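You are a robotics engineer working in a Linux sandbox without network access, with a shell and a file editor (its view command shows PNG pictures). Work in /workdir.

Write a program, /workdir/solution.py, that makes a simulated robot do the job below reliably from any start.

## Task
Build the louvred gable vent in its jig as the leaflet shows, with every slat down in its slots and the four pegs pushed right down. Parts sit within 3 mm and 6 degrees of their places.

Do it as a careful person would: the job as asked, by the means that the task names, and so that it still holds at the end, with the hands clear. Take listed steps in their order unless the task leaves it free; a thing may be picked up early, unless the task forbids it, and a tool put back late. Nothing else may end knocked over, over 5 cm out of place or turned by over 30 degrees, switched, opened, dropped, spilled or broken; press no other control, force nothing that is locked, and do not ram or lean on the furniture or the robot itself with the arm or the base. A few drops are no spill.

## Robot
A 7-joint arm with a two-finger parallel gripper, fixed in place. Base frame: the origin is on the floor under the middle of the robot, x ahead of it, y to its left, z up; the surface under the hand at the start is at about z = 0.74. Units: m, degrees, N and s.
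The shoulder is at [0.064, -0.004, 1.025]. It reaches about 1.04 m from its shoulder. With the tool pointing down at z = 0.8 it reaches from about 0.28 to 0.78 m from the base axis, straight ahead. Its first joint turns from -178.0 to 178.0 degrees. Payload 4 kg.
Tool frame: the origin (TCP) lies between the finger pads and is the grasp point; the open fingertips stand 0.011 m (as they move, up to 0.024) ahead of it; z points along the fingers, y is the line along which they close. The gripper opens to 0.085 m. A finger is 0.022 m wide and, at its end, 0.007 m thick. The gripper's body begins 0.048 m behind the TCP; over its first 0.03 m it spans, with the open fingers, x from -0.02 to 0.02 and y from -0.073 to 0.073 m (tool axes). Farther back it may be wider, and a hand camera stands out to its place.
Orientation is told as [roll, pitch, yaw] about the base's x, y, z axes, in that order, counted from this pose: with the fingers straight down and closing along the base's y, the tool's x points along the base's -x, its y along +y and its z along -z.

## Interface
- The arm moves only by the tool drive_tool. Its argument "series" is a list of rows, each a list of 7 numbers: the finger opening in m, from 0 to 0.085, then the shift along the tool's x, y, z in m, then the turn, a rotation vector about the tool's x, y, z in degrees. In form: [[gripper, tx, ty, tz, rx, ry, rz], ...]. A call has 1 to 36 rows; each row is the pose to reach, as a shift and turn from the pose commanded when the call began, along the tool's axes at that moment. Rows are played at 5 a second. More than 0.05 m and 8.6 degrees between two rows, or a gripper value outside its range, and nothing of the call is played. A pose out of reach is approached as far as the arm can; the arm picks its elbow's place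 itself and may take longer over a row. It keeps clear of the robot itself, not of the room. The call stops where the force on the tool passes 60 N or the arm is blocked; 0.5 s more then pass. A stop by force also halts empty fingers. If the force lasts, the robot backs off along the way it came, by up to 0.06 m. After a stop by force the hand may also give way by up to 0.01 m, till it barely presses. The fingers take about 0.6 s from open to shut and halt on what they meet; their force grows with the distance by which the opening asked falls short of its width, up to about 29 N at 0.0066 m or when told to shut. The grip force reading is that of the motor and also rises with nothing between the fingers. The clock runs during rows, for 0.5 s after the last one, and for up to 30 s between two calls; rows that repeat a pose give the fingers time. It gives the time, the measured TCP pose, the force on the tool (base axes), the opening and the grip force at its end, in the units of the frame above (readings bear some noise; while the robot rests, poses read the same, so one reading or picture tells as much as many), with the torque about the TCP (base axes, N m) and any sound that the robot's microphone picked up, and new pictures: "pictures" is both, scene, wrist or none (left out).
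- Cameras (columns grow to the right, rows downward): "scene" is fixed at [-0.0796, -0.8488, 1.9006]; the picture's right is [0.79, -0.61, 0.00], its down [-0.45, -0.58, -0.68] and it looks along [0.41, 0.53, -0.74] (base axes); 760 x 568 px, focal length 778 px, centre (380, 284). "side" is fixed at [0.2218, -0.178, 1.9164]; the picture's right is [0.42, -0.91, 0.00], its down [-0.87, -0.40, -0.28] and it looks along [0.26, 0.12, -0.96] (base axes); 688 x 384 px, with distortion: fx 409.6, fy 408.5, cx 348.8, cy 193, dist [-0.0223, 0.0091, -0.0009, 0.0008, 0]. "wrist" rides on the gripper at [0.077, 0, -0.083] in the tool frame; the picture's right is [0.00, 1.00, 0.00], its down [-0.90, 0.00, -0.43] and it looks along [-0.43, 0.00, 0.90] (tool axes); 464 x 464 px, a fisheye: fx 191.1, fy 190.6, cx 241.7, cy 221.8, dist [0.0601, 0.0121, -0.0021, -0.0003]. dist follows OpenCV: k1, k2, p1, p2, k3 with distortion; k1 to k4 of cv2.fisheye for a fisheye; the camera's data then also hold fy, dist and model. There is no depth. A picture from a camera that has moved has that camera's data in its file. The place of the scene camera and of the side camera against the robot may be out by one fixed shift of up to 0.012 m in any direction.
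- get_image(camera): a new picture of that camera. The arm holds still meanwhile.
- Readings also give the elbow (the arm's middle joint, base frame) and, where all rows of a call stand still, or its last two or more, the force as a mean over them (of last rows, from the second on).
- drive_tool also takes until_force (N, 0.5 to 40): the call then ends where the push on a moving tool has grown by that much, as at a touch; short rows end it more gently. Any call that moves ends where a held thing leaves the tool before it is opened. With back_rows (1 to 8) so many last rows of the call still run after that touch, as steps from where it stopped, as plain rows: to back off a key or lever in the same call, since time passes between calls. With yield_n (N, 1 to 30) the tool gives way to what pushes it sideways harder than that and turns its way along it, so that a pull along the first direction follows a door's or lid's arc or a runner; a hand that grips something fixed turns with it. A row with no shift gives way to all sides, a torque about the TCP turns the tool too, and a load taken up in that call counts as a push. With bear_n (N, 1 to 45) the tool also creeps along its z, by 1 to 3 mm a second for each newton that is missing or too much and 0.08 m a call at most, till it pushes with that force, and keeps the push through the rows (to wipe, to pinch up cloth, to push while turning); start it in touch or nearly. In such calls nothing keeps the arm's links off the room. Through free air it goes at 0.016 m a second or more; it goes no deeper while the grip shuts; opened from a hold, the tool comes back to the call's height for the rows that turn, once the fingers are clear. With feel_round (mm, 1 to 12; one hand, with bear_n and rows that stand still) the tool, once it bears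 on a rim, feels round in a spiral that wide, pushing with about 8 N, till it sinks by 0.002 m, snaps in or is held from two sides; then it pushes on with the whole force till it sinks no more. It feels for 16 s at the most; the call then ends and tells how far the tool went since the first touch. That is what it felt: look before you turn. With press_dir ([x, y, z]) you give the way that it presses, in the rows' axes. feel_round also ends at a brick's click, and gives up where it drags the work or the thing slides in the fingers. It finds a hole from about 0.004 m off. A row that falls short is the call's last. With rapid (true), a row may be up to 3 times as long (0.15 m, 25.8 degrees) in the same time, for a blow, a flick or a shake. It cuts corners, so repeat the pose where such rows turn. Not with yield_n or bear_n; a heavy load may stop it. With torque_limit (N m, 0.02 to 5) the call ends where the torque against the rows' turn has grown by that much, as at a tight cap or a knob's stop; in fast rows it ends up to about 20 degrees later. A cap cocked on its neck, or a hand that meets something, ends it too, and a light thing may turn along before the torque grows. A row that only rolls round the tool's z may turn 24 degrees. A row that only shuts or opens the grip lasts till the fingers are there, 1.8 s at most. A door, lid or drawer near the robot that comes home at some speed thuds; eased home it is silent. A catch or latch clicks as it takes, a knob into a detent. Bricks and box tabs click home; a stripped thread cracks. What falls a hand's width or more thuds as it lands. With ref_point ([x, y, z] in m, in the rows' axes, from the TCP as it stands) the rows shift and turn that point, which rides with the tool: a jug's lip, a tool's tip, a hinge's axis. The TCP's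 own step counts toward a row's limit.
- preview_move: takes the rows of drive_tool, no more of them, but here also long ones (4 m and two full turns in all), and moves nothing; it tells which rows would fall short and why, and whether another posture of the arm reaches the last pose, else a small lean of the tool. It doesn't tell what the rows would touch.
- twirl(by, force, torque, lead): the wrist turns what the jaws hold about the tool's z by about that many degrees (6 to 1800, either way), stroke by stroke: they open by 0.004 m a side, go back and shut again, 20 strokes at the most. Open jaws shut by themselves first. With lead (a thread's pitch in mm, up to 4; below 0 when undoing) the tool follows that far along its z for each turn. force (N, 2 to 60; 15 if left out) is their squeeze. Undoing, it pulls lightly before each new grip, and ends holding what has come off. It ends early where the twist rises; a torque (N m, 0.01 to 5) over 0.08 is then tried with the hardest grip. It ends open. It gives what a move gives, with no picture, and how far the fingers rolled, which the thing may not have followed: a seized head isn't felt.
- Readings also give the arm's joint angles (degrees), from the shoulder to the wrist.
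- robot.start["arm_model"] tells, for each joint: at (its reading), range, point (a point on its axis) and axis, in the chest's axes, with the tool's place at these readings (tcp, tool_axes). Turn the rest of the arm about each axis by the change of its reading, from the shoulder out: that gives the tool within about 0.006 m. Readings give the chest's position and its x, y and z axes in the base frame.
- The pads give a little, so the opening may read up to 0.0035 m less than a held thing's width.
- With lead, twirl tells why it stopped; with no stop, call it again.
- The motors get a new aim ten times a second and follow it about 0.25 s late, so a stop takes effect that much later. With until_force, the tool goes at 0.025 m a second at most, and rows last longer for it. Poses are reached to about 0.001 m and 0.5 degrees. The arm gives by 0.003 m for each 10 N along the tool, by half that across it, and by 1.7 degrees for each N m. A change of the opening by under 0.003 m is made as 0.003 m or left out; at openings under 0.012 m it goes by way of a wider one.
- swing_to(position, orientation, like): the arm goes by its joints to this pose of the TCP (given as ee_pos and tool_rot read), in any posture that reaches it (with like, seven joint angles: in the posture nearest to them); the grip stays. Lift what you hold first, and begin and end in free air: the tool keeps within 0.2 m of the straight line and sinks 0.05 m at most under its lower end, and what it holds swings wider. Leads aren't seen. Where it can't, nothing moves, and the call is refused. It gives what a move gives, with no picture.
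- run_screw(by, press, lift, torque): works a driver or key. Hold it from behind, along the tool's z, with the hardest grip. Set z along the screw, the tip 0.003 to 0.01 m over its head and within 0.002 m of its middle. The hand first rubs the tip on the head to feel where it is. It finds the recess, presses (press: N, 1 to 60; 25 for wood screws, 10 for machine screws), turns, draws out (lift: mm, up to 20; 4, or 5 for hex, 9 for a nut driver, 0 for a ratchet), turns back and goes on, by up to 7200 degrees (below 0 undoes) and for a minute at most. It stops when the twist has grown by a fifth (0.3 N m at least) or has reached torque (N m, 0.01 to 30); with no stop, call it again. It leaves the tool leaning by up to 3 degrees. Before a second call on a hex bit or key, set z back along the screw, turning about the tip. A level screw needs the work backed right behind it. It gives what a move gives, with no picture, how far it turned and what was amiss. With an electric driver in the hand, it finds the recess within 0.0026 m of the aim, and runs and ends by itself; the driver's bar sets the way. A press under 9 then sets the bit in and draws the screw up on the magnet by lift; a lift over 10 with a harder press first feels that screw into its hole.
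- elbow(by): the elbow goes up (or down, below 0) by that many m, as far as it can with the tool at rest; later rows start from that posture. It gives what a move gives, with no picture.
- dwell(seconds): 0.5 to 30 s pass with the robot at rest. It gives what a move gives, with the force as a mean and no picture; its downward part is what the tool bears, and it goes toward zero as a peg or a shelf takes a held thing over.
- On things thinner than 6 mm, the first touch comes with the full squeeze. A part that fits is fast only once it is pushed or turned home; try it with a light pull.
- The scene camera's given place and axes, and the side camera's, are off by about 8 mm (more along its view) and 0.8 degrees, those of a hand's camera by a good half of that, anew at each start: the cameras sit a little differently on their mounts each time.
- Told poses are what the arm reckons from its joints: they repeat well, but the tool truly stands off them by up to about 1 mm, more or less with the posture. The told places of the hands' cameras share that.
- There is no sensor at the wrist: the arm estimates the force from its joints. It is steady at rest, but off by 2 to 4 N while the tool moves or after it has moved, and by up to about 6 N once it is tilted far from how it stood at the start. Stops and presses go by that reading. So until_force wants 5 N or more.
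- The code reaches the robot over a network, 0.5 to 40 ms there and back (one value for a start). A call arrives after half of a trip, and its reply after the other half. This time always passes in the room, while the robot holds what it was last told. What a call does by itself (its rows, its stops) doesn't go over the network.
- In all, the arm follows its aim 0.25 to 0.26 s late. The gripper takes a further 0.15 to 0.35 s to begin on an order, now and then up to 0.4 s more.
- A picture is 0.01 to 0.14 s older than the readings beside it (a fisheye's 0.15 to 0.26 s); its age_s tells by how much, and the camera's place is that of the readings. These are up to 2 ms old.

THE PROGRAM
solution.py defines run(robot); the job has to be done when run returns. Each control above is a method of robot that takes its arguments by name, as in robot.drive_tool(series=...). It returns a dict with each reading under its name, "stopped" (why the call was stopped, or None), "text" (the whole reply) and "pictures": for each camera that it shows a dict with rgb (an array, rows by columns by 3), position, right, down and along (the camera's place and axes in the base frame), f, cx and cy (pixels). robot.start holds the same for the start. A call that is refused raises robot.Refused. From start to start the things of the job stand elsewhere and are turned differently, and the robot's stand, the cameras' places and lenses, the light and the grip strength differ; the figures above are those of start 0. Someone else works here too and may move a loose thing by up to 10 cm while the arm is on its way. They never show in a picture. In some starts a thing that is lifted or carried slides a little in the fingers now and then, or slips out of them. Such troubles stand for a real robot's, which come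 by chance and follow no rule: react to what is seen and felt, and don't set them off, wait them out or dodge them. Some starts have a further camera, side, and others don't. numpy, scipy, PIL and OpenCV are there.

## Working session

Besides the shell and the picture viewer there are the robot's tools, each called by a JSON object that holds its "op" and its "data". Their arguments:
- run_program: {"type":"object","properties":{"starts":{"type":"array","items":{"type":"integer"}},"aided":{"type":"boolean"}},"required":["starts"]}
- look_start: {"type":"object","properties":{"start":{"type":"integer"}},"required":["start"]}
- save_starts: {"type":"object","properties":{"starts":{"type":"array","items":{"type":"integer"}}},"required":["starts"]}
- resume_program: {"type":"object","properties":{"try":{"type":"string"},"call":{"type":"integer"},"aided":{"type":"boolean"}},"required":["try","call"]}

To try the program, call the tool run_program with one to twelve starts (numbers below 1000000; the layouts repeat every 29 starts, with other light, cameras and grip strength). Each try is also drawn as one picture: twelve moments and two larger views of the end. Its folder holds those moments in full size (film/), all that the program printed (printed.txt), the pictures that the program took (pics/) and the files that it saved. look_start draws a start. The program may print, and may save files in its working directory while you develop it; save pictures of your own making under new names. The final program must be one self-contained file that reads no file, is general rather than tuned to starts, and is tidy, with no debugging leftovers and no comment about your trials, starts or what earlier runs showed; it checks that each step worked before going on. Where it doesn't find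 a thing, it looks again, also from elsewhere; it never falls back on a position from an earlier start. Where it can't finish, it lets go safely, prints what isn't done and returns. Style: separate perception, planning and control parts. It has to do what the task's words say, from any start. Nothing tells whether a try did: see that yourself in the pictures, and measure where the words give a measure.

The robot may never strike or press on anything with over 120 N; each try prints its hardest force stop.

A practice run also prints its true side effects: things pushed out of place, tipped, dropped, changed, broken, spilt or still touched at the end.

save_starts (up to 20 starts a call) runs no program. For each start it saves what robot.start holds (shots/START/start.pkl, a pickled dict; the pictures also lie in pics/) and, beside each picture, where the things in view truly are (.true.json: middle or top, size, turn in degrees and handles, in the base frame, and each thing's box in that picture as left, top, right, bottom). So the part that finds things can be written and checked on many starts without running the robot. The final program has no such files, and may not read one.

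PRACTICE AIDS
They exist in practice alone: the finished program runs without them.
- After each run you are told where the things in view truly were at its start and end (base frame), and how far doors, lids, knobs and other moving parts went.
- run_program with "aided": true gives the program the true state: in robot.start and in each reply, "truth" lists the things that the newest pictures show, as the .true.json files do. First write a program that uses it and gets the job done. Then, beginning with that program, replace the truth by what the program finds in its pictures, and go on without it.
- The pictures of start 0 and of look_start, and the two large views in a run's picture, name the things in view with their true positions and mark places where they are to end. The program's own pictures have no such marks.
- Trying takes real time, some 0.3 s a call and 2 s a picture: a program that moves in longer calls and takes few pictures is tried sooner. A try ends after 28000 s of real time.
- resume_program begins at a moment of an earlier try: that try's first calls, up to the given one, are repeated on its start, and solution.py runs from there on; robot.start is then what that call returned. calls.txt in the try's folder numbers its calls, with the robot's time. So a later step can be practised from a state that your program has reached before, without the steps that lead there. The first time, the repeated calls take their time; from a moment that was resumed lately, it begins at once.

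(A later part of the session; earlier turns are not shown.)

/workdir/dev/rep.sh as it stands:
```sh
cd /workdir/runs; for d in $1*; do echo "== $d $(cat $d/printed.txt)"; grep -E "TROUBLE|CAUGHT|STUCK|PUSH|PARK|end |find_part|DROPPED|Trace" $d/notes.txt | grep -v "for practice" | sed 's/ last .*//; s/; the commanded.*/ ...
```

{"op": "run_program", "data": {"starts": [301,302,303,304,305,306,307,308,309,310,311,312]}}

```text
start 301: the program ran to its end; ended at 893 s after 375 calls; force stops 0; side effects: none; picture: runs/020_start301/film.png
truly, at the start (base frame, m): front jamb middle [0.355, -0.047, 0.765], turned -71.0 degrees; louvre slat middle [0.517, 0.381, 0.776], turned -85.0 degrees; louvre slat middle [0.521, 0.345, 0.776], turned -85.0 degrees; louvre slat middle [0.524, 0.309, 0.776], turned -85.0 degrees; louvre slat middle [0.527, 0.274, 0.776], turned -85.0 degrees; louvre slat middle [0.53, 0.238, 0.776], turned -85.0 degrees; louvre slat middle [0.534, 0.202, 0.776], turned -85.0 degrees; notched rail middle [0.468, -0.295, 0.765], turned 161.0 degrees; notched rail middle [0.479, -0.407, 0.765], turned 12.0 degrees; cover strip middle [0.526, -0.613, 0.747], turned -13.0 degrees; cover strip middle [0.498, -0.504, 0.747], turned 2.0 degrees; tall peg middle [0.402, 0.267, 0.79], turned -88.0 degrees; tall peg middle [0.403, 0.231, 0.79], turned -88.0 degrees; tall peg middle [0.404, 0.195, 0.79], turned -88.0 degrees; tall peg middle [0.405, 0.159, 0.79], turned -88.0 degrees; back jamb middle [0.612, -0.08, 0.777], turned -90.0 degrees
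truly, at the end (base frame, m): front jamb middle [0.458, -0.08, 0.777], turned -90.0 degrees; louvre slat middle [0.536, 0.019, 0.777], turned -90.0 degrees; louvre slat middle [0.536, -0.019, 0.777], turned -90.0 degrees; louvre slat middle [0.536, -0.057, 0.777], turned -90.0 degrees; louvre slat middle [0.536, -0.095, 0.777], turned -90.0 degrees; louvre slat middle [0.536, -0.133, 0.777], turned -90.0 degrees; louvre slat middle [0.536, -0.171, 0.777], turned -90.0 degrees; notched rail middle [0.536, 0.061, 0.777], turned -180.0 degrees; notched rail middle [0.536, -0.22, 0.777], turned 0.0 degrees; cover strip middle [0.459, -0.08, 0.81], turned 90.0 degrees; cover strip middle [0.613, -0.079, 0.81], turned 90.0 degrees; tall peg middle [0.459, 0.061, 0.795], turned 92.0 degrees; tall peg middle [0.459, -0.22, 0.794], turned 92.0 degrees; tall peg middle [0.613, 0.061, 0.795], turned 89.0 degrees; tall peg middle [0.612, -0.219, 0.795], turned 90.0 degrees; narrow peg block middle [0.403, 0.213, 0.756], turned -88.0 degrees

start 302: the program ran to its end; ended at 857 s after 367 calls; force stops 0; side effects: none; picture: runs/020_start302/film.png
truly, at the start (base frame, m): front jamb middle [0.381, 0.17, 0.765], turned -36.0 degrees; louvre slat middle [0.231, 0.626, 0.776], turned -49.0 degrees; louvre slat middle [0.255, 0.599, 0.776], turned -49.0 degrees; louvre slat middle [0.278, 0.571, 0.776], turned -49.0 degrees; louvre slat middle [0.302, 0.544, 0.776], turned -49.0 degrees; louvre slat middle [0.325, 0.517, 0.776], turned -49.0 degrees; louvre slat middle [0.349, 0.49, 0.776], turned -49.0 degrees; notched rail middle [0.699, 0.179, 0.765], turned 37.0 degrees; notched rail middle [0.688, 0.088, 0.765], turned 45.0 degrees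; cover strip middle [0.793, -0.068, 0.747], turned -148.0 degrees; cover strip middle [0.756, 0.064, 0.747], turned 50.0 degrees; tall peg middle [0.21, 0.457, 0.79], turned -69.0 degrees; tall peg middle [0.223, 0.423, 0.79], turned -69.0 degrees; tall peg middle [0.236, 0.39, 0.79], turned -69.0 degrees; tall peg middle [0.249, 0.356, 0.79], turned -69.0 degrees
truly, at the end (base frame, m): front jamb middle [0.451, 0.268, 0.777], turned -45.0 degrees; louvre slat middle [0.436, 0.393, 0.777], turned -45.0 degrees; louvre slat middle [0.463, 0.366, 0.777], turned -45.0 degrees; louvre slat middle [0.49, 0.339, 0.777], turned -45.0 degrees; louvre slat middle [0.517, 0.312, 0.777], turned -45.0 degrees; louvre slat middle [0.543, 0.285, 0.777], turned -45.0 degrees; louvre slat middle [0.571, 0.258, 0.777], turned -45.0 degrees; notched rail middle [0.605, 0.223, 0.777], turned 45.0 degrees; notched rail middle [0.407, 0.421, 0.777], turned 45.0 degrees; cover strip middle [0.452, 0.267, 0.81], turned -45.0 degrees; cover strip middle [0.56, 0.377, 0.81], turned 135.0 degrees; tall peg middle [0.659, 0.277, 0.794], turned -58.0 degrees; tall peg middle [0.461, 0.476, 0.795], turned -47.0 degrees; tall peg middle [0.551, 0.168, 0.795], turned -38.0 degrees; tall peg middle [0.352, 0.367, 0.795], turned -42.0 degrees; narrow peg block middle [0.23, 0.407, 0.756], turned -69.0 degrees

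start 303: the program ran to its end; ended at 854 s after 369 calls; force stops 0; side effects: none; picture: runs/020_start303/film.png
truly, at the start (base frame, m): front jamb middle [0.378, -0.052, 0.765], turned -99.0 degrees; louvre slat middle [0.677, 0.424, 0.776], turned -118.0 degrees; louvre slat middle [0.66, 0.392, 0.776], turned -118.0 degrees; louvre slat middle [0.644, 0.36, 0.776], turned -118.0 degrees; louvre slat middle [0.627, 0.328, 0.776], turned -118.0 degrees; louvre slat middle [0.61, 0.296, 0.776], turned -118.0 degrees; louvre slat middle [0.593, 0.265, 0.776], turned -118.0 degrees; notched rail middle [0.547, -0.25, 0.765], turned -15.0 degrees; notched rail middle [0.502, -0.327, 0.765], turned 6.0 degrees; cover strip middle [0.459, -0.398, 0.747], turned -1.0 degrees; cover strip middle [0.482, -0.501, 0.747], turned 1.0 degrees; tall peg middle [0.426, 0.319, 0.79], turned -116.0 degrees; tall peg middle [0.41, 0.287, 0.79], turned -116.0 degrees; tall peg middle [0.395, 0.254, 0.79], turned -116.0 degrees; tall peg middle [0.379, 0.222, 0.79], turned -116.0 degrees; back jamb middle [0.612, -0.03, 0.777], turned -90.0 degrees
truly, at the end (base frame, m): front jamb middle [0.458, -0.03, 0.777], turned -90.0 degrees; louvre slat middle [0.536, -0.121, 0.777], turned -90.0 degrees; louvre slat middle [0.536, -0.083, 0.777], turned -90.0 degrees; louvre slat middle [0.536, -0.045, 0.777], turned -90.0 degrees; louvre slat middle [0.536, -0.007, 0.777], turned -90.0 degrees; louvre slat middle [0.536, 0.031, 0.777], turned -90.0 degrees; louvre slat middle [0.537, 0.069, 0.777], turned -90.0 degrees; notched rail middle [0.536, 0.11, 0.777], turned 0.0 degrees; notched rail middle [0.536, -0.17, 0.777], turned 0.0 degrees;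 cover strip middle [0.613, -0.03, 0.81], turned 90.0 degrees; cover strip middle [0.459, -0.03, 0.81], turned 90.0 degrees; tall peg middle [0.612, -0.17, 0.794], turned -138.0 degrees; tall peg middle [0.613, 0.111, 0.795], turned -121.0 degrees; tall peg middle [0.459, -0.17, 0.795], turned -105.0 degrees; tall peg middle [0.459, 0.11, 0.794], turned -105.0 degrees; narrow peg block middle [0.403, 0.27, 0.756], turned -116.0 degrees

start 304: the program ran to its end; ended at 930 s after 395 calls; force stops 0; side effects: none; picture: runs/020_start304/film.png
truly, at the start (base frame, m): front jamb middle [0.448, 0.2, 0.765], turned -44.0 degrees; louvre slat middle [0.174, 0.764, 0.776], turned -66.0 degrees; louvre slat middle [0.189, 0.731, 0.776], turned -66.0 degrees; louvre slat middle [0.204, 0.699, 0.776], turned -66.0 degrees; louvre slat middle [0.218, 0.666, 0.776], turned -66.0 degrees; louvre slat middle [0.233, 0.633, 0.776], turned -66.0 degrees; louvre slat middle [0.248, 0.6, 0.776], turned -66.0 degrees; notched rail middle [0.557, 0.269, 0.765], turned 17.0 degrees; notched rail middle [0.685, 0.214, 0.765], turned 54.0 degrees; cover strip middle [0.847, 0.2, 0.747], turned -134.0 degrees; cover strip middle [0.695, 0.125, 0.747], turned 45.0 degrees; tall peg middle [0.122, 0.566, 0.79], turned -64.0 degrees; tall peg middle [0.137, 0.534, 0.79], turned -64.0 degrees; tall peg middle [0.153, 0.501, 0.79], turned -64.0 degrees; tall peg middle [0.169, 0.469, 0.79], turned -64.0 degrees; narrow peg block middle [0.145, 0.517, 0.756], turned -64.0 degrees
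truly, at the end (base frame, m): front jamb middle [0.38, 0.409, 0.777], turned -45.0 degrees; louvre slat middle [0.499, 0.399, 0.777], turned -45.0 degrees; louvre slat middle [0.473, 0.427, 0.777], turned -45.0 degrees; louvre slat middle [0.446, 0.454, 0.777], turned -45.0 degrees; louvre slat middle [0.364, 0.533, 0.777], turned 135.0 degrees; louvre slat middle [0.391, 0.506, 0.777], turned 135.0 degrees; louvre slat middle [0.418, 0.48, 0.777], turned 135.0 degrees; notched rail middle [0.336, 0.563, 0.777], turned 45.0 degrees; notched rail middle [0.534, 0.365, 0.777], turned 45.0 degrees; cover strip middle [0.38, 0.41, 0.81], turned -45.0 degrees; cover strip middle [0.489, 0.519, 0.81], turned 135.0 degrees; tall peg middle [0.282, 0.509, 0.795], turned 123.0 degrees; tall peg middle [0.479, 0.31, 0.795], turned 130.0 degrees; tall peg middle [0.39, 0.617, 0.795], turned -157.0 degrees; tall peg middle [0.588, 0.419, 0.795], turned 130.0 degrees; narrow peg block middle [0.145, 0.517, 0.756], turned -64.0 degrees

start 305: the program ran to its end; ended at 97 s after 38 calls; force stops 0; side effects: none; picture: runs/020_start305/film.png
truly, at the start (base frame, m): front jamb middle [0.321, -0.27, 0.765], turned -83.0 degrees; louvre slat middle [0.508, 0.233, 0.776], turned -66.0 degrees; louvre slat middle [0.523, 0.201, 0.776], turned -66.0 degrees; louvre slat middle [0.538, 0.168, 0.776], turned -66.0 degrees; louvre slat middle [0.552, 0.135, 0.776], turned -66.0 degrees; louvre slat middle [0.567, 0.102, 0.776], turned -66.0 degrees; louvre slat middle [0.582, 0.069, 0.776], turned -66.0 degrees; notched rail middle [0.524, -0.406, 0.765], turned 169.0 degrees; notched rail middle [0.604, -0.486, 0.765], turned -9.0 degrees; cover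 strip middle [0.508, -0.711, 0.747], turned -9.0 degrees; cover strip middle [0.448, -0.567, 0.747], turned -2.0 degrees; tall peg middle [0.335, 0.095, 0.79], turned -78.0 degrees; tall peg middle [0.343, 0.06, 0.79], turned -78.0 degrees; tall peg middle [0.35, 0.024, 0.79], turned -78.0 degrees; tall peg middle [0.358, -0.011, 0.79], turned -78.0 degrees; back jamb middle [0.612, -0.18, 0.777], turned -90.0 degrees
truly, at the end (base frame, m): front jamb middle [0.321, -0.27, 0.765], turned -83.0 degrees; louvre slat middle [0.508, 0.233, 0.776], turned -66.0 degrees; louvre slat middle [0.523, 0.201, 0.776], turned -66.0 degrees; louvre slat middle [0.538, 0.168, 0.776], turned -66.0 degrees; louvre slat middle [0.552, 0.135, 0.776], turned -66.0 degrees; louvre slat middle [0.567, 0.102, 0.776], turned -66.0 degrees; louvre slat middle [0.582, 0.069, 0.776], turned -66.0 degrees; notched rail middle [0.524, -0.406, 0.765], turned 169.0 degrees; notched rail middle [0.604, -0.486, 0.765], turned -9.0 degrees; cover strip middle [0.508, -0.711, 0.747], turned -9.0 degrees; cover strip middle [0.448, -0.567, 0.747], turned -2.0 degrees; tall peg middle [0.335, 0.095, 0.79], turned -78.0 degrees; tall peg middle [0.343, 0.06, 0.79], turned -78.0 degrees; tall peg middle [0.35, 0.024, 0.79], turned -78.0 degrees; tall peg middle [0.358, -0.011, 0.79], turned -78.0 degrees; narrow peg block middle [0.347, 0.042, 0.756], turned -78.0 degrees
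Not done: finding the kit and all steps after it, because there is no free way for the arm.

start 306: the program ran to its end; ended at 858 s after 369 calls; force stops 0; side effects: none; picture: runs/020_start306/film.png
truly, at the start (base frame, m): front jamb middle [0.326, -0.026, 0.765], turned 94.0 degrees; louvre slat middle [0.618, 0.452, 0.776], turned -94.0 degrees; louvre slat middle [0.616, 0.416, 0.776], turned -94.0 degrees; louvre slat middle [0.614, 0.38, 0.776], turned -94.0 degrees; louvre slat middle [0.611, 0.344, 0.776], turned -94.0 degrees; louvre slat middle [0.609, 0.308, 0.776], turned -94.0 degrees; louvre slat middle [0.607, 0.272, 0.776], turned -94.0 degrees; notched rail middle [0.506, -0.222, 0.765], turned 8.0 degrees; notched rail middle [0.476, -0.29, 0.765], turned 1.0 degrees; cover strip middle [0.532, -0.352, 0.747], turned 0.0 degrees; cover strip middle [0.469, -0.458, 0.747], turned 178.0 degrees; tall peg middle [0.417, 0.378, 0.79], turned -89.0 degrees; tall peg middle [0.418, 0.342, 0.79], turned -89.0 degrees; tall peg middle [0.418, 0.306, 0.79], turned -89.0 degrees; tall peg middle [0.419, 0.27, 0.79], turned -89.0 degrees; back jamb middle [0.612, 0.02, 0.777], turned -90.0 degrees
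truly, at the end (base frame, m): front jamb middle [0.458, 0.02, 0.777], turned -90.0 degrees; louvre slat middle [0.536, -0.071, 0.777], turned -90.0 degrees; louvre slat middle [0.536, -0.033, 0.777], turned -90.0 degrees; louvre slat middle [0.536, 0.005, 0.777], turned -90.0 degrees; louvre slat middle [0.536, 0.043, 0.777], turned -90.0 degrees; louvre slat middle [0.536, 0.081, 0.777], turned -90.0 degrees; louvre slat middle [0.536, 0.119, 0.777], turned -90.0 degrees; notched rail middle [0.536, -0.12, 0.777], turned 0.0 degrees; notched rail middle [0.536, 0.16, 0.777], turned 0.0 degrees; cover strip middle [0.613, 0.02, 0.81], turned 90.0 degrees; cover strip middle [0.459, 0.021, 0.81], turned -90.0 degrees; tall peg middle [0.613, -0.12, 0.795], turned -91.0 degrees; tall peg middle [0.613, 0.16, 0.795], turned -90.0 degrees; tall peg middle [0.459, -0.12, 0.795], turned -92.0 degrees; tall peg middle [0.459, 0.161, 0.794], turned -89.0 degrees; narrow peg block middle [0.418, 0.324, 0.756], turned -89.0 degrees

start 307: the program ran to its end; ended at 924 s after 392 calls; force stops 0; side effects: none; picture: runs/020_start307/film.png
truly, at the start (base frame, m): front jamb middle [0.427, 0.273, 0.765], turned -38.0 degrees; louvre slat middle [0.251, 0.696, 0.776], turned -46.0 degrees; louvre slat middle [0.276, 0.67, 0.776], turned -46.0 degrees; louvre slat middle [0.301, 0.644, 0.776], turned -46.0 degrees; louvre slat middle [0.326, 0.618, 0.776], turned -46.0 degrees; louvre slat middle [0.351, 0.593, 0.776], turned -46.0 degrees; louvre slat middle [0.376, 0.567, 0.776], turned -46.0 degrees; notched rail middle [0.679, 0.241, 0.765], turned 50.0 degrees; notched rail middle [0.712, 0.184, 0.765], turned 42.0 degrees; cover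 strip middle [0.734, 0.13, 0.747], turned 45.0 degrees; cover strip middle [0.853, 0.055, 0.747], turned 42.0 degrees; tall peg middle [0.15, 0.533, 0.79], turned -37.0 degrees; tall peg middle [0.179, 0.512, 0.79], turned -37.0 degrees; tall peg middle [0.208, 0.49, 0.79], turned -37.0 degrees; tall peg middle [0.236, 0.468, 0.79], turned -37.0 degrees; narrow peg block middle [0.193, 0.501, 0.756], turned -37.0 degrees
truly, at the end (base frame, m): front jamb middle [0.451, 0.339, 0.777], turned -45.0 degrees; louvre slat middle [0.57, 0.329, 0.777], turned -45.0 degrees; louvre slat middle [0.543, 0.356, 0.777], turned -45.0 degrees; louvre slat middle [0.517, 0.383, 0.777], turned -45.0 degrees; louvre slat middle [0.49, 0.41, 0.777], turned -45.0 degrees; louvre slat middle [0.463, 0.437, 0.777], turned -45.0 degrees; louvre slat middle [0.436, 0.464, 0.777], turned -45.0 degrees; notched rail middle [0.407, 0.493, 0.777], turned 45.0 degrees; notched rail middle [0.605, 0.295, 0.777], turned 45.0 degrees; cover strip middle [0.56, 0.448, 0.81], turned 135.0 degrees; cover strip middle [0.452, 0.339, 0.81], turned 135.0 degrees; tall peg middle [0.352, 0.438, 0.795], turned 134.0 degrees; tall peg middle [0.55, 0.24, 0.795], turned 135.0 degrees; tall peg middle [0.461, 0.547, 0.795], turned 135.0 degrees; tall peg middle [0.659, 0.349, 0.794], turned 165.0 degrees; narrow peg block middle [0.193, 0.501, 0.756], turned -37.0 degrees

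start 308: the program ran to its end; ended at 1090 s after 492 calls; force stops 0; side effects: none; picture: runs/020_start308/film.png
truly, at the start (base frame, m): front jamb middle [0.385, 0.209, 0.765], turned -52.0 degrees; louvre slat middle [0.212, 0.697, 0.776], turned -46.0 degrees; louvre slat middle [0.237, 0.671, 0.776], turned -46.0 degrees; louvre slat middle [0.262, 0.645, 0.776], turned -46.0 degrees; louvre slat middle [0.287, 0.619, 0.776], turned -46.0 degrees; louvre slat middle [0.311, 0.593, 0.776], turned -46.0 degrees; louvre slat middle [0.336, 0.567, 0.776], turned -46.0 degrees; notched rail middle [0.617, 0.116, 0.765], turned 33.0 degrees; notched rail middle [0.696, 0.079, 0.765], turned 43.0 degrees; cover strip middle [0.77, 0.06, 0.747], turned 39.0 degrees; cover strip middle [0.829, -0.063, 0.747], turned -140.0 degrees; tall peg middle [0.127, 0.457, 0.79], turned -24.0 degrees; tall peg middle [0.16, 0.442, 0.79], turned -24.0 degrees; tall peg middle [0.193, 0.427, 0.79], turned -24.0 degrees; tall peg middle [0.226, 0.413, 0.79], turned -24.0 degrees; narrow peg block middle [0.177, 0.435, 0.756], turned -24.0 degrees
truly, at the end (base frame, m): front jamb middle [0.451, 0.268, 0.777], turned -45.0 degrees; louvre slat middle [0.463, 0.366, 0.777], turned -45.0 degrees; louvre slat middle [0.436, 0.393, 0.777], turned -45.0 degrees; louvre slat middle [0.49, 0.339, 0.777], turned -45.0 degrees; louvre slat middle [0.517, 0.312, 0.777], turned -45.0 degrees; louvre slat middle [0.544, 0.285, 0.777], turned -45.0 degrees; louvre slat middle [0.57, 0.258, 0.777], turned -45.0 degrees; notched rail middle [0.605, 0.223, 0.777], turned 45.0 degrees; notched rail middle [0.407, 0.422, 0.777], turned 45.0 degrees; cover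 strip middle [0.561, 0.376, 0.81], turned 135.0 degrees; cover strip middle [0.452, 0.268, 0.81], turned -45.0 degrees; tall peg middle [0.55, 0.169, 0.795], turned 139.0 degrees; tall peg middle [0.462, 0.476, 0.795], turned 145.0 degrees; tall peg middle [0.341, 0.537, 0.746], turned 135.0 degrees; tall peg middle [0.66, 0.278, 0.795], turned 146.0 degrees; narrow peg block middle [0.177, 0.435, 0.756], turned -24.0 degrees
Not done: peg 4 and all steps after it, because no part can be brought there.

start 309: the program ran to its end; ended at 944 s after 390 calls; force stops 0; side effects: none; picture: runs/020_start309/film.png
truly, at the start (base frame, m): front jamb middle [0.482, 0.201, 0.765], turned -50.0 degrees; louvre slat middle [0.248, 0.626, 0.776], turned -30.0 degrees; louvre slat middle [0.279, 0.608, 0.776], turned -30.0 degrees; louvre slat middle [0.31, 0.59, 0.776], turned -30.0 degrees; louvre slat middle [0.341, 0.572, 0.776], turned -30.0 degrees; louvre slat middle [0.373, 0.555, 0.776], turned -30.0 degrees; louvre slat middle [0.404, 0.537, 0.776], turned -30.0 degrees; notched rail middle [0.771, 0.198, 0.765], turned 62.0 degrees; notched rail middle [0.74, 0.05, 0.765], turned 46.0 degrees; cover strip middle [0.814, 0.04, 0.747], turned 43.0 degrees; cover strip middle [0.92, -0.038, 0.747], turned -113.0 degrees; tall peg middle [0.252, 0.464, 0.79], turned -43.0 degrees; tall peg middle [0.278, 0.44, 0.79], turned -43.0 degrees; tall peg middle [0.305, 0.416, 0.79], turned -43.0 degrees; tall peg middle [0.331, 0.391, 0.79], turned -43.0 degrees; narrow peg block middle [0.291, 0.428, 0.756], turned -43.0 degrees
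truly, at the end (base frame, m): front jamb middle [0.522, 0.268, 0.777], turned -45.0 degrees; louvre slat middle [0.507, 0.393, 0.777], turned -45.0 degrees; louvre slat middle [0.534, 0.366, 0.777], turned -45.0 degrees; louvre slat middle [0.561, 0.339, 0.777], turned -45.0 degrees; louvre slat middle [0.587, 0.312, 0.777], turned -45.0 degrees; louvre slat middle [0.614, 0.285, 0.777], turned -45.0 degrees; louvre slat middle [0.641, 0.258, 0.777], turned -45.0 degrees; notched rail middle [0.477, 0.422, 0.777], turned 45.0 degrees; notched rail middle [0.676, 0.224, 0.777], turned 45.0 degrees; cover strip middle [0.63, 0.377, 0.81], turned 135.0 degrees; cover strip middle [0.522, 0.269, 0.81], turned -45.0 degrees; tall peg middle [0.423, 0.367, 0.795], turned 135.0 degrees; tall peg middle [0.621, 0.169, 0.795], turned 138.0 degrees; tall peg middle [0.532, 0.476, 0.795], turned 137.0 degrees; tall peg middle [0.73, 0.278, 0.795], turned -177.0 degrees; narrow peg block middle [0.291, 0.428, 0.756], turned -43.0 degrees

start 310: the program ran to its end; ended at 892 s after 374 calls; force stops 0; side effects: none; picture: runs/020_start310/film.png
truly, at the start (base frame, m): front jamb middle [0.356, 0.174, 0.765], turned 133.0 degrees; louvre slat middle [0.149, 0.61, 0.776], turned -11.0 degrees; louvre slat middle [0.184, 0.603, 0.776], turned -11.0 degrees; louvre slat middle [0.219, 0.596, 0.776], turned -11.0 degrees; louvre slat middle [0.255, 0.589, 0.776], turned -11.0 degrees; louvre slat middle [0.29, 0.583, 0.776], turned -11.0 degrees; louvre slat middle [0.325, 0.576, 0.776], turned -11.0 degrees; notched rail middle [0.685, 0.216, 0.765], turned 41.0 degrees; notched rail middle [0.744, 0.129, 0.765], turned 41.0 degrees; cover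 strip middle [0.719, 0.03, 0.747], turned 45.0 degrees; cover strip middle [0.885, 0.035, 0.747], turned 45.0 degrees; tall peg middle [0.142, 0.413, 0.79], turned -47.0 degrees; tall peg middle [0.167, 0.386, 0.79], turned -47.0 degrees; tall peg middle [0.191, 0.36, 0.79], turned -47.0 degrees; tall peg middle [0.216, 0.334, 0.79], turned -47.0 degrees; narrow peg block middle [0.179, 0.373, 0.756], turned -47.0 degrees
truly, at the end (base frame, m): front jamb middle [0.452, 0.267, 0.777], turned -45.0 degrees; louvre slat middle [0.437, 0.393, 0.777], turned -45.0 degrees; louvre slat middle [0.464, 0.366, 0.777], turned -45.0 degrees; louvre slat middle [0.49, 0.339, 0.777], turned -45.0 degrees; louvre slat middle [0.517, 0.312, 0.777], turned -45.0 degrees; louvre slat middle [0.544, 0.285, 0.777], turned -45.0 degrees; louvre slat middle [0.57, 0.258, 0.777], turned -45.0 degrees; notched rail middle [0.408, 0.421, 0.777], turned 45.0 degrees; notched rail middle [0.606, 0.223, 0.777], turned 45.0 degrees; cover strip middle [0.561, 0.376, 0.81], turned 135.0 degrees; cover strip middle [0.453, 0.267, 0.81], turned 135.0 degrees; tall peg middle [0.353, 0.366, 0.795], turned 138.0 degrees; tall peg middle [0.551, 0.168, 0.795], turned 139.0 degrees; tall peg middle [0.462, 0.476, 0.795], turned 138.0 degrees; tall peg middle [0.66, 0.277, 0.795], turned 139.0 degrees; narrow peg block middle [0.179, 0.373, 0.756], turned -47.0 degrees

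start 311: the program ran to its end; ended at 891 s after 374 calls; force stops 0; side effects: none; picture: runs/020_start311/film.png
truly, at the start (base frame, m): front jamb middle [0.327, 0.239, 0.765], turned -32.0 degrees; louvre slat middle [0.164, 0.617, 0.776], turned -19.0 degrees; louvre slat middle [0.198, 0.605, 0.776], turned -19.0 degrees; louvre slat middle [0.232, 0.593, 0.776], turned -19.0 degrees; louvre slat middle [0.266, 0.581, 0.776], turned -19.0 degrees; louvre slat middle [0.3, 0.57, 0.776], turned -19.0 degrees; louvre slat middle [0.334, 0.558, 0.776], turned -19.0 degrees; notched rail middle [0.602, 0.093, 0.765], turned 40.0 degrees; notched rail middle [0.679, 0.064, 0.765], turned 44.0 degrees; cover strip middle [0.759, 0.052, 0.747], turned 44.0 degrees; cover strip middle [0.826, -0.027, 0.747], turned 33.0 degrees; tall peg middle [0.134, 0.48, 0.79], turned -45.0 degrees; tall peg middle [0.16, 0.454, 0.79], turned -45.0 degrees; tall peg middle [0.185, 0.429, 0.79], turned -45.0 degrees; tall peg middle [0.21, 0.403, 0.79], turned -45.0 degrees; back jamb middle [0.56, 0.376, 0.777], turned -45.0 degrees
truly, at the end (base frame, m): front jamb middle [0.451, 0.268, 0.777], turned -45.0 degrees; louvre slat middle [0.569, 0.257, 0.777], turned -45.0 degrees; louvre slat middle [0.543, 0.284, 0.777], turned -45.0 degrees; louvre slat middle [0.516, 0.312, 0.777], turned -45.0 degrees; louvre slat middle [0.49, 0.339, 0.777], turned -45.0 degrees; louvre slat middle [0.462, 0.365, 0.777], turned -45.0 degrees; louvre slat middle [0.435, 0.392, 0.777], turned -45.0 degrees; notched rail middle [0.605, 0.223, 0.777], turned 45.0 degrees; notched rail middle [0.406, 0.421, 0.777], turned 45.0 degrees; cover strip middle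 [0.56, 0.376, 0.81], turned 135.0 degrees; cover strip middle [0.451, 0.267, 0.81], turned 135.0 degrees; tall peg middle [0.352, 0.366, 0.794], turned 138.0 degrees; tall peg middle [0.55, 0.169, 0.795], turned 135.0 degrees; tall peg middle [0.461, 0.475, 0.795], turned 135.0 degrees; tall peg middle [0.659, 0.277, 0.795], turned 137.0 degrees; back jamb middle [0.56, 0.376, 0.777], turned -45.0 degrees

start 312: the program ran to its end; ended at 59 s after 26 calls; force stops 0; side effects: none; picture: runs/020_start312/film.png
truly, at the start (base frame, m): front jamb middle [0.369, -0.039, 0.765], turned 95.0 degrees; louvre slat middle [0.686, 0.421, 0.776], turned -94.0 degrees; louvre slat middle [0.684, 0.385, 0.776], turned -94.0 degrees; louvre slat middle [0.681, 0.349, 0.776], turned -94.0 degrees; louvre slat middle [0.678, 0.313, 0.776], turned -94.0 degrees; louvre slat middle [0.675, 0.277, 0.776], turned -94.0 degrees; louvre slat middle [0.673, 0.241, 0.776], turned -94.0 degrees; notched rail middle [0.401, -0.252, 0.765], turned -11.0 degrees; notched rail middle [0.476, -0.337, 0.765], turned -4.0 degrees; cover strip middle [0.506, -0.392, 0.747], turned 0.0 degrees; cover strip middle [0.596, -0.551, 0.747], turned -4.0 degrees; tall peg middle [0.54, 0.332, 0.79], turned -129.0 degrees; tall peg middle [0.517, 0.304, 0.79], turned -129.0 degrees; tall peg middle [0.495, 0.276, 0.79], turned -129.0 degrees; tall peg middle [0.472, 0.248, 0.79], turned -129.0 degrees; back jamb middle [0.612, -0.03, 0.777], turned -90.0 degrees
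truly, at the end (base frame, m): front jamb middle [0.369, -0.039, 0.765], turned 95.0 degrees; louvre slat middle [0.686, 0.421, 0.776], turned -94.0 degrees; louvre slat middle [0.684, 0.385, 0.776], turned -94.0 degrees; louvre slat middle [0.681, 0.349, 0.776], turned -94.0 degrees; louvre slat middle [0.678, 0.313, 0.776], turned -94.0 degrees; louvre slat middle [0.675, 0.277, 0.776], turned -94.0 degrees; louvre slat middle [0.673, 0.241, 0.776], turned -94.0 degrees; notched rail middle [0.401, -0.252, 0.765], turned -11.0 degrees; notched rail middle [0.476, -0.337, 0.765], turned -4.0 degrees; cover strip middle [0.506, -0.392, 0.747], turned 0.0 degrees; cover strip middle [0.596, -0.551, 0.747], turned -4.0 degrees; tall peg middle [0.54, 0.332, 0.79], turned -129.0 degrees; tall peg middle [0.517, 0.304, 0.79], turned -129.0 degrees; tall peg middle [0.495, 0.276, 0.79], turned -129.0 degrees; tall peg middle [0.472, 0.248, 0.79], turned -129.0 degrees
Not done: finding the kit and all steps after it, because there is no free way for the arm.
```

```bash
cd /workdir/dev; bash rep.sh 020; cat ../runs/020_start305/notes.txt | cut -c1-200; cat ../runs/020_start312/notes.txt | cut -c1-200; tail -n 3 ../runs/020_start312/trace.txt | cut -c1-700;  tail -n 3 ../runs/020_start305/trace.txt | cut -c1-700
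```

```text
== 020_start301 
c375 v99 end 893 48.7 MB 241
== 020_start302 
c367 v99 end 857 50.1 MB 241
== 020_start303 
c369 v99 end 854 45.3 MB 241
== 020_start304 
c253 v70 TROUBLE it slipped out of the fingers | stopped in row 10: the held thing left the tool
c262 v74   find_part cover strip 0.956 [663.9 263.8 747.3 h73.56 t0.00]
c395 v106 end 930 61.3 MB 239
== 020_start305 Not done: finding the kit and all steps after it, because there is no free way for the arm.
c37 v17 TROUBLE there is no free way for the arm | None
c38 v17 end 96.9 24.4 MB 240
== 020_start306 
c369 v99 end 858 43.6 MB 246
== 020_start307 
c266 v76 TROUBLE it slipped out of the fingers | stopped in row 12: the held thing left the tool
c275 v80   find_part cover strip 0.977 [729.7 214.3 747.4 h79.33 t0.00]
c392 v106 end 924 67.6 MB 240
== 020_start308 Not done: peg 4 and all steps after it, because no part can be brought there.
c266 v76 TROUBLE it slipped out of the fingers | stopped in row 11: the held thing left the tool
c275 v80   find_part cover strip 0.922 [764.6 64.6 755.9 h55.76 t90.15]
c284 v83 PARK [616.8 115.4 898.0 h77.49 t90.00]
c345 v98 TROUBLE it slipped out of the fingers | stopped in row 19: the held thing left the tool
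c354 v102   find_part peg 0.652 [341.2 537.4 746.0 h-135.79 t90.00]
c491 v156 TROUBLE no part can be brought there | None
c492 v156 end 1.09e+03 91.3 MB 270
== 020_start309 
c257 v73 PUSH cover strip [919.6 -38.1 747.3 h66.63 t0.00] 0.085 [955.7 -53.6 757.8 h-23.37 t135.00] [-146.88   63.46    0.  ]
c274 v78   find_part cover strip 0.978 [783.4 21.5 747.3 h66.83 t0.00]
c390 v104 end 944 56.8 MB 243
== 020_start310 
c374 v99 end 892 44.6 MB 244
== 020_start311 
c374 v99 end 891 51.7 MB 240
== 020_start312 Not done: finding the kit and all steps after it, because there is no free way for the arm.
c25 v11 TROUBLE there is no free way for the arm | None
c26 v11 end 59.4 5.84 MB 171
c17 v7 jig True [535.2 -180.3 739.9 h-90.02 t0.01] 0.806 [ 6.86  4.09 -4.11]
c31 v14   find_group front jamb 1 0.832 [321.0 -269.8 765.0 h-82.62 t0.00]
c31 v14   find_group slat rack 7 0.739 [544.7 152.3 752.9 h-155.67 t0.00]
c31 v14   find_group peg block 5 0.249 [572.2 -472.0 756.2 h-8.11 t0.00]
c31 v14   find_group cover strip 1 0.878 [448.0 -566.6 747.4 h-1.61 t0.00]
c31 v14   find_group rail 1 0.79 [604.4 -485.9 764.8 h-8.58 t0.00]
c31 v14   find_group cover strip 1 0.927 [508.6 -711.3 747.2 h170.97 t0.00]
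c31 v14   find_group rail 1 0.776 [524.5 -406.3 764.9 h-10.82 t0.00]
c37 v17 TROUBLE there is no free way for the arm | None
c38 v17 end 96.9 24.4 MB 240
c17 v7 jig True [534.9 -30.2 740.0 h-90.08 t0.01] 0.863 [-2.61 -2.56 -1.29]
c25 v11 TROUBLE there is no free way for the arm | None
c26 v11 end 59.4 5.84 MB 171
24 drive_tool {'series': ([0.085, -0.4057, -0.0895, -0.0021, 0.5377, -0.0791, -26.8743], 20)} -> clock: 57.5; ee_pos: [0.2582, -0.0227, 0.9549]; tool_rot: [-0.1, 0.7, 173.6]; force: [-0.6, 1.2, 1.9]; ft_torque: [-0.11, -0.06, 0.04]; opening: 0.0852; grip_force: 0.0; joint angles: [12.0, -9.7, 16.2, 133.3, 3.1, 55.3, -4.1]; elbow: [-0.0061, -0.0198, 1.44]; joints allow a turn about the tool's z of: [180.0, -260.0]; chest position: [-0.0001, 0.0001, 1.0247]; chest axes: [[1.0, 0.0, 0.0], [0.0, 1.0, 0.0], [0.0, 0.0, 1.0]]
25 drive_tool {'series': ([0.085, 0.0, 0.0, 0.0, 0.0, 0.0, 0.0], 1), 'pictures': 'wrist'} -> clock: 58.2; ee_pos: [0.2585, -0.0229, 0.955]; tool_rot: [-0.2, 0.5, 173.6]; force: [-0.4, 1.1, 1.9]; mean force: [-0.33, 1.22, 1.88]; ft_torque: [-0.07, -0.04, 0.03]; opening: 0.0852; grip_force: 0.0; joint angles: [12.0, -9.5, 16.4, 133.2, 3.1, 55.5, -4.0]; elbow: [-0.005, -0.0202, 1.44]; joints allow a turn about the tool's z of: [180.0, -260.0]; chest position: [-0.0001, 0.0001, 1.0247]; chest axes: [[1.0, 0.0, 0.0], [0.0, 1.0, 0.0], [0.0, 0.0, 1.0]]
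26 drive_tool {'series': ([0.085, 0.0012, -0.0002, -0.1, 0.0, 0.0, 0.0], 3)} -> clock: 59.4; ee_pos: [0.2596, -0.0229, 1.0553]; tool_rot: [-0.2, 0.7, 173.6]; force: [-1.2, 0.5, 0.7]; ft_torque: [-0.12, -0.08, 0.05]; opening: 0.0852; grip_force: 0.0; joint angles: [15.1, -16.4, 15.5, 117.7, 4.4, 77.4, -7.5]; elbow: [-0.052, -0.0359, 1.429]; joints allow a turn about the tool's z of: [180.0, -270.0]; chest position: [-0.0001, 0.0001, 1.0247]; chest axes: [[1.0, 0.0, 0.0], [0.0, 1.0, 0.0], [0.0, 0.0, 1.0]]
36 drive_tool {'series': ([0.085, -0.2774, 0.1011, 0.0002, 0.0825, 0.2924, 31.5099], 13)} -> clock: 95.0; ee_pos: [0.2574, -0.0211, 0.9558]; tool_rot: [-0.4, 0.1, 173.6]; force: [-0.4, 1.0, -1.5]; ft_torque: [0.08, -0.02, 0.26]; opening: 0.0853; grip_force: 0.1; joint angles: [8.3, -9.2, 13.2, 132.8, 2.0, 56.1, -2.8]; elbow: [-0.004, -0.0151, 1.44]; joints allow a turn about the tool's z of: [180.0, -260.0]; chest position: [0.0001, 0.0002, 1.0249]; chest axes: [[1.0, 0.0, 0.0], [0.0, 1.0, 0.0], [0.0, 0.0, 1.0]]
37 drive_tool {'series': ([0.085, 0.0, 0.0, 0.0, 0.0, 0.0, 0.0], 1), 'pictures': 'wrist'} -> clock: 95.7; ee_pos: [0.2581, -0.0207, 0.956]; tool_rot: [-0.3, -0.1, 173.7]; force: [-0.3, 0.8, -1.5]; mean force: [-0.27, 0.82, -1.5]; ft_torque: [0.09, -0.03, 0.26]; opening: 0.0853; grip_force: 0.0; joint angles: [8.4, -9.0, 13.1, 132.7, 2.0, 56.2, -2.9]; elbow: [-0.003, -0.015, 1.4409]; joints allow a turn about the tool's z of: [180.0, -260.0]; chest position: [0.0001, 0.0002, 1.0249]; chest axes: [[1.0, 0.0, 0.0], [0.0, 1.0, 0.0], [0.0, 0.0, 1.0]]
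38 drive_tool {'series': ([0.085, 0.0002, -0.0007, -0.1, 0.0, 0.0, 0.0], 3)} -> clock: 96.9; ee_pos: [0.2582, -0.0207, 1.0561]; tool_rot: [-0.1, 0.2, 173.7]; force: [-1.7, 1.0, -1.7]; ft_torque: [-0.05, -0.25, 0.04]; opening: 0.0853; grip_force: 0.1; joint angles: [11.8, -15.9, 12.8, 117.4, 3.5, 78.0, -6.5]; elbow: [-0.051, -0.029, 1.4301]; joints allow a turn about the tool's z of: [180.0, -270.0]; chest position: [0.0001, 0.0002, 1.0249]; chest axes: [[1.0, 0.0, 0.0], [0.0, 1.0, 0.0], [0.0, 0.0, 1.0]]
```

```bash
cd /workdir/dev; tail -n 60 ../runs/020_start308/notes.txt | cut -c1-220; cat show.py; cat t55.py; cat t60.py
```

```text
c327 v95   down 9.87 [-0.8, -1.1, 0.5]
c333 v95   pressed -0.0061
c333 v95 peg 2 peg [193.9 426.5 790.5 h154.15 t0.85] cost 0.5 hold [0.0 0.0 48.7 | 180.00 0.00 0.00] 0.032 0.01
c337 v96   confirm peg block 1 0.953 [-0.3 0.2 0.0 | 0.00 -0.00 -0.12]
c340 v97   confirm peg 2 0.787 [-0.1 -0.4 0.0 | 0.31 0.25 0.00]
c344 v98   held 0.012 [-0.4 -0.0 -0.4 | 0.00 0.20 -0.00]
c345 v98 TROUBLE it slipped out of the fingers | stopped in row 19: the held thing left the tool; the commanded pose is now the measured one
c354 v102   find_part peg 0.652 [341.2 537.4 746.0 h-135.79 t90.00] last [194.3 426.4 790.5 h154.02 t1.09]
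c354 v102 peg 2 peg [161.0 441.3 790.5 h154.02 t0.73] cost 0.5 hold [0.0 0.0 48.7 | 180.00 0.00 0.00] 0.032 0.01
c356 v103   confirm peg block 1 0.937 [0.4 -0.0 0.0 | 0.00 0.00 -0.07]
c359 v104   confirm peg 2 0.728 [-0.4 0.1 0.0 | 0.65 -0.04 0.00]
c363 v105   held 0.012 [-0.7 0.0 0.2 | 0.00 0.21 -0.00]
c366 v106   aim 0.615 [0.2 -0.0 -0.0 | -0.00 -0.02 -0.00] bite 17.7
c368 v107   aim 0.631 [0.1 -0.0 -0.0 | 0.00 -0.02 -0.00] bite 17.7
c371 v107   down 9.51 [-1.7, -0.9, 1.1]
c377 v107   pressed 0.206
c377 v107 peg 3 peg [128.2 456.2 790.6 h153.95 t0.59] cost 0.5 hold [0.0 0.0 48.7 | 180.00 0.00 0.00] 0.032 0.01
c381 v108   confirm peg block 1 0.957 [-0.1 -0.1 0.0 | 0.00 0.00 -0.08]
c384 v109   confirm peg 2 0.787 [0.0 -0.4 0.0 | -0.20 0.18 0.00]
c388 v110   held 0.012 [0.0 0.0 0.0 | 0.00 0.18 -0.00]
c391 v111   aim 0.634 [0.3 0.0 -0.0 | -0.01 0.01 0.00] bite 17.5
c393 v112   aim 0.599 [0.2 -0.0 -0.0 | -0.01 0.00 -0.00] bite 17.5
c396 v112   down 9.6 [-2.2, 0.2, -1.1]
c402 v112   pressed 0.165
c402 v112   interim move 1.73
c411 v116   confirm slat rack 4 0.912 [-0.1 -0.0 -0.2 | 0.00 -0.00 -0.01]
c411 v116   confirm peg 4 0.719 [0.0 0.4 0.4 | -0.06 -0.00 -0.00]
c411 v116   interim move 1.72
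c419 v120   confirm slat rack 4 0.923 [-0.0 0.0 -0.0 | 0.00 -0.00 0.02]
c419 v120   confirm peg 4 0.708 [0.1 -0.0 -0.1 | 0.02 -0.00 0.00]
c419 v120   interim move 1.79
c427 v124   confirm slat rack 4 0.92 [0.2 -0.1 0.0 | 0.00 -0.00 0.04]
c427 v124   confirm peg 4 0.767 [0.0 0.1 0.2 | -0.07 -0.00 0.00]
c427 v124   interim move 1.77
c435 v128   confirm slat rack 4 0.92 [-0.4 -0.0 -0.2 | -0.00 -0.00 -0.05]
c435 v128   confirm peg 4 0.666 [0.0 -0.1 -0.3 | 0.25 -0.00 -0.00]
c435 v128   interim move 1.81
c443 v132   confirm slat rack 4 0.925 [0.2 -0.1 0.0 | -0.00 -0.00 0.02]
c443 v132   confirm peg 4 0.763 [0.0 0.1 -0.0 | -0.13 -0.00 0.00]
c443 v132   interim move 1.77
c451 v136   confirm slat rack 4 0.924 [0.1 0.2 -0.1 | 0.00 -0.00 0.00]
c451 v136   confirm peg 4 0.699 [0.0 -0.2 0.3 | -0.03 -0.00 0.00]
c451 v136   interim move 1.77
c459 v140   confirm slat rack 4 0.915 [-0.1 -0.1 0.0 | 0.00 0.00 0.02]
c459 v140   confirm peg 4 0.717 [0.0 0.0 -0.4 | -0.21 -0.00 0.00]
c459 v140   interim move 1.81
c467 v144   confirm slat rack 4 0.929 [0.1 0.0 -0.0 | 0.00 -0.00 -0.04]
c467 v144   confirm peg 4 0.795 [0.0 0.0 0.5 | 0.02 -0.00 -0.00]
c467 v144   interim move 1.87
c475 v148   confirm slat rack 4 0.91 [-0.0 0.1 0.1 | 0.00 0.00 0.01]
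c475 v148   confirm peg 4 0.796 [0.0 -0.2 -0.1 | -0.05 -0.00 0.00]
c475 v148   interim move 1.82
c483 v152   confirm slat rack 4 0.919 [-0.0 -0.1 0.0 | -0.00 0.00 -0.02]
c483 v152   confirm peg 4 0.736 [0.0 0.2 -0.1 | 0.12 -0.00 -0.00]
c483 v152   interim move 1.91
c491 v156   confirm slat rack 4 0.912 [-0.0 0.0 0.0 | 0.00 0.00 0.02]
c491 v156   confirm peg 4 0.796 [0.0 -0.1 -0.1 | 0.03 -0.00 -0.00]
c491 v156   interim move 1.9
c491 v156 TROUBLE no part can be brought there | None
c492 v156 end 1.09e+03 91.3 MB 270
from viz import *
import sys
run,sc,n,over=sys.argv[1],float(sys.argv[2]),int(sys.argv[3]),int(sys.argv[4]); ims=[]
for k in map(int,sys.argv[5:]):
    v,B=load(run,k); im=draw(v,B if over else [],sc,330); cv2.putText(im,str(k),(5,25),0,0.8,(0,255,255),2); ims.append(im)
save(ims,n)
from plan import *
from viz import load,pp
def bench_from(run,k):
    v,B=load(run,k); b=Bench(); b.missing=[]
    b.fixtures=[x for x in B if x.shape in (JIG,LEAFLET)]; b.jig=b.fixtures[0]; b.seated=[x for x in B if x.shape is BACK_JAMB]; b.loose=[x for x in B if x not in b.fixtures+b.seated and not x.held]
    return b
if __name__=='__main__':
    K=Kinematics(pickle.load(open('/workdir/shots/13/start.pkl','rb'))); b=bench_from('017_start100',30); part=b.parts(FRONT_JAMB)[0]; part.astray=True
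    b.vacated=placed([resting(FRONT_JAMB)],on_table(0.3778,-0.0518,-99.19)); seat=next(seats(b)); rest=b.bodies(part)
    T=usable_holds(plan_taking,K,part,rest); S=usable_holds(plan_seating,K,seat,rest); print(len(T),len(S))
    for place in parking_places(b,part):
        f=plan_grasp(K,part,Parking(place),rest,T); s=plan_grasp(K,place,seat,rest,S)
        if f or s: print(pp(place.pose),place.pose[:3,2].round(1),f and round(f.cost,1),s and round(s.cost,1),f and s and bool(route(K,f.hold.clear_of(place.pose@f.seated),s.hold.clear_of(place.pose@s.taken),s.opening,None,rest+[place])))
# finder + plan on recorded look-arounds
from plan import *
from viz import load,pp,SH
from t55 import bench_from
import time
K=Kinematics(pickle.load(open('/workdir/shots/13/start.pkl','rb')))
def bench_at(run,k):
    b=bench_from(run,k); jig=b.jig
    inj=[x for x in b.loose if np.abs(apply(inverse(jig.pose),x.centre)[:2]).max()<0.15 and abs(apply(inverse(jig.pose),x.centre)[1])<0.085]
    b.seated+=inj; b.loose=[x for x in b.loose if x not in inj]
    for x in b.loose:
        h={SLAT:SLAT_RACK,PEG:PEG_BLOCK}.get(x.shape)
        if h: x.holder=b.parts(h)[0]; x.freedom=IN_RACK if x.shape is SLAT else IN_HOLE
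    return b
if __name__=='__main__':
  for run,k0,ks,at in (('019_start102',34,range(36,40),(530,160,20)),('019_start100',45,range(47,51),(628,245,128)),('019_start104',44,range(46,50),(398,539,47)),('019_start105',68,range(71,75),None),('019_start110',30,range(32,36),(428,439,33))):
    b=bench_at(run,ks[0]); views=[load(run,k)[0] for k in ks]
    prev=[x for x in load(run,k0)[1] if x.shape is SLAT and all(distance_between(x.pose,y.pose)>0.005 for y in b.bodies())]
    part=Body(SLAT,prev[0].pose,IN_RACK); part.holder=b.parts(SLAT_RACK)[0]
    if at is None: at=(*np.mean([v.camera[:2,3] for v in views],axis=0)*1000,45)
    lost=shift(at[0]*MM,at[1]*MM,0.87)@turn(at[2]*Z); b.stray(part,lost,False); b.vacated=[x for x in load(run,15)[1] if x.shape is FRONT_JAMB]; t=time.process_time()
    b.review(views,Body(SLAT,lost)); c,(f,)=find_part(views,part,lost[:3,3],0.35,b.bodies())
    truth=pickle.load(open(f'/workdir/runs/{run}/view{ks[-1]:03d}.pkl','rb'))['truth']
    print(run,round(c,2),pp(f.pose),'err',min(np.linalg.norm(f.centre-t['centre']) for t in truth if t['name']=='louvre slat')*1000,len(b.missing),time.process_time()-t)
    if c>0.55:
        f.astray=True; b.loose.append(f); S=seats(b); keep=b.seated; b.seated=[keep[0]]; next(S); b.seated=[keep[0]]+[x for x in keep if x.shape is FRONT_JAMB]
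        for _ in range(1+sum(x.shape is SLAT for x in keep)): seat=next(S)
        b.seated=keep; p=next(filter(None,plans_for(K,b,seat)),None)
        if not isinstance(p,Move): print('   ',p and 'push'); continue
        g=p.grasp
        print('   plan',seat.label,p.part is f,p.seat is seat,g.cost,g.opening,g.short,pp(f.pose@g.taken@g.hold.pose))
```

```bash
cd /workdir/dev; OMP_NUM_THREADS=1 python3 show.py 020_start308 1.5 2 1 113 114 115 116
```

```text
(no output)
```

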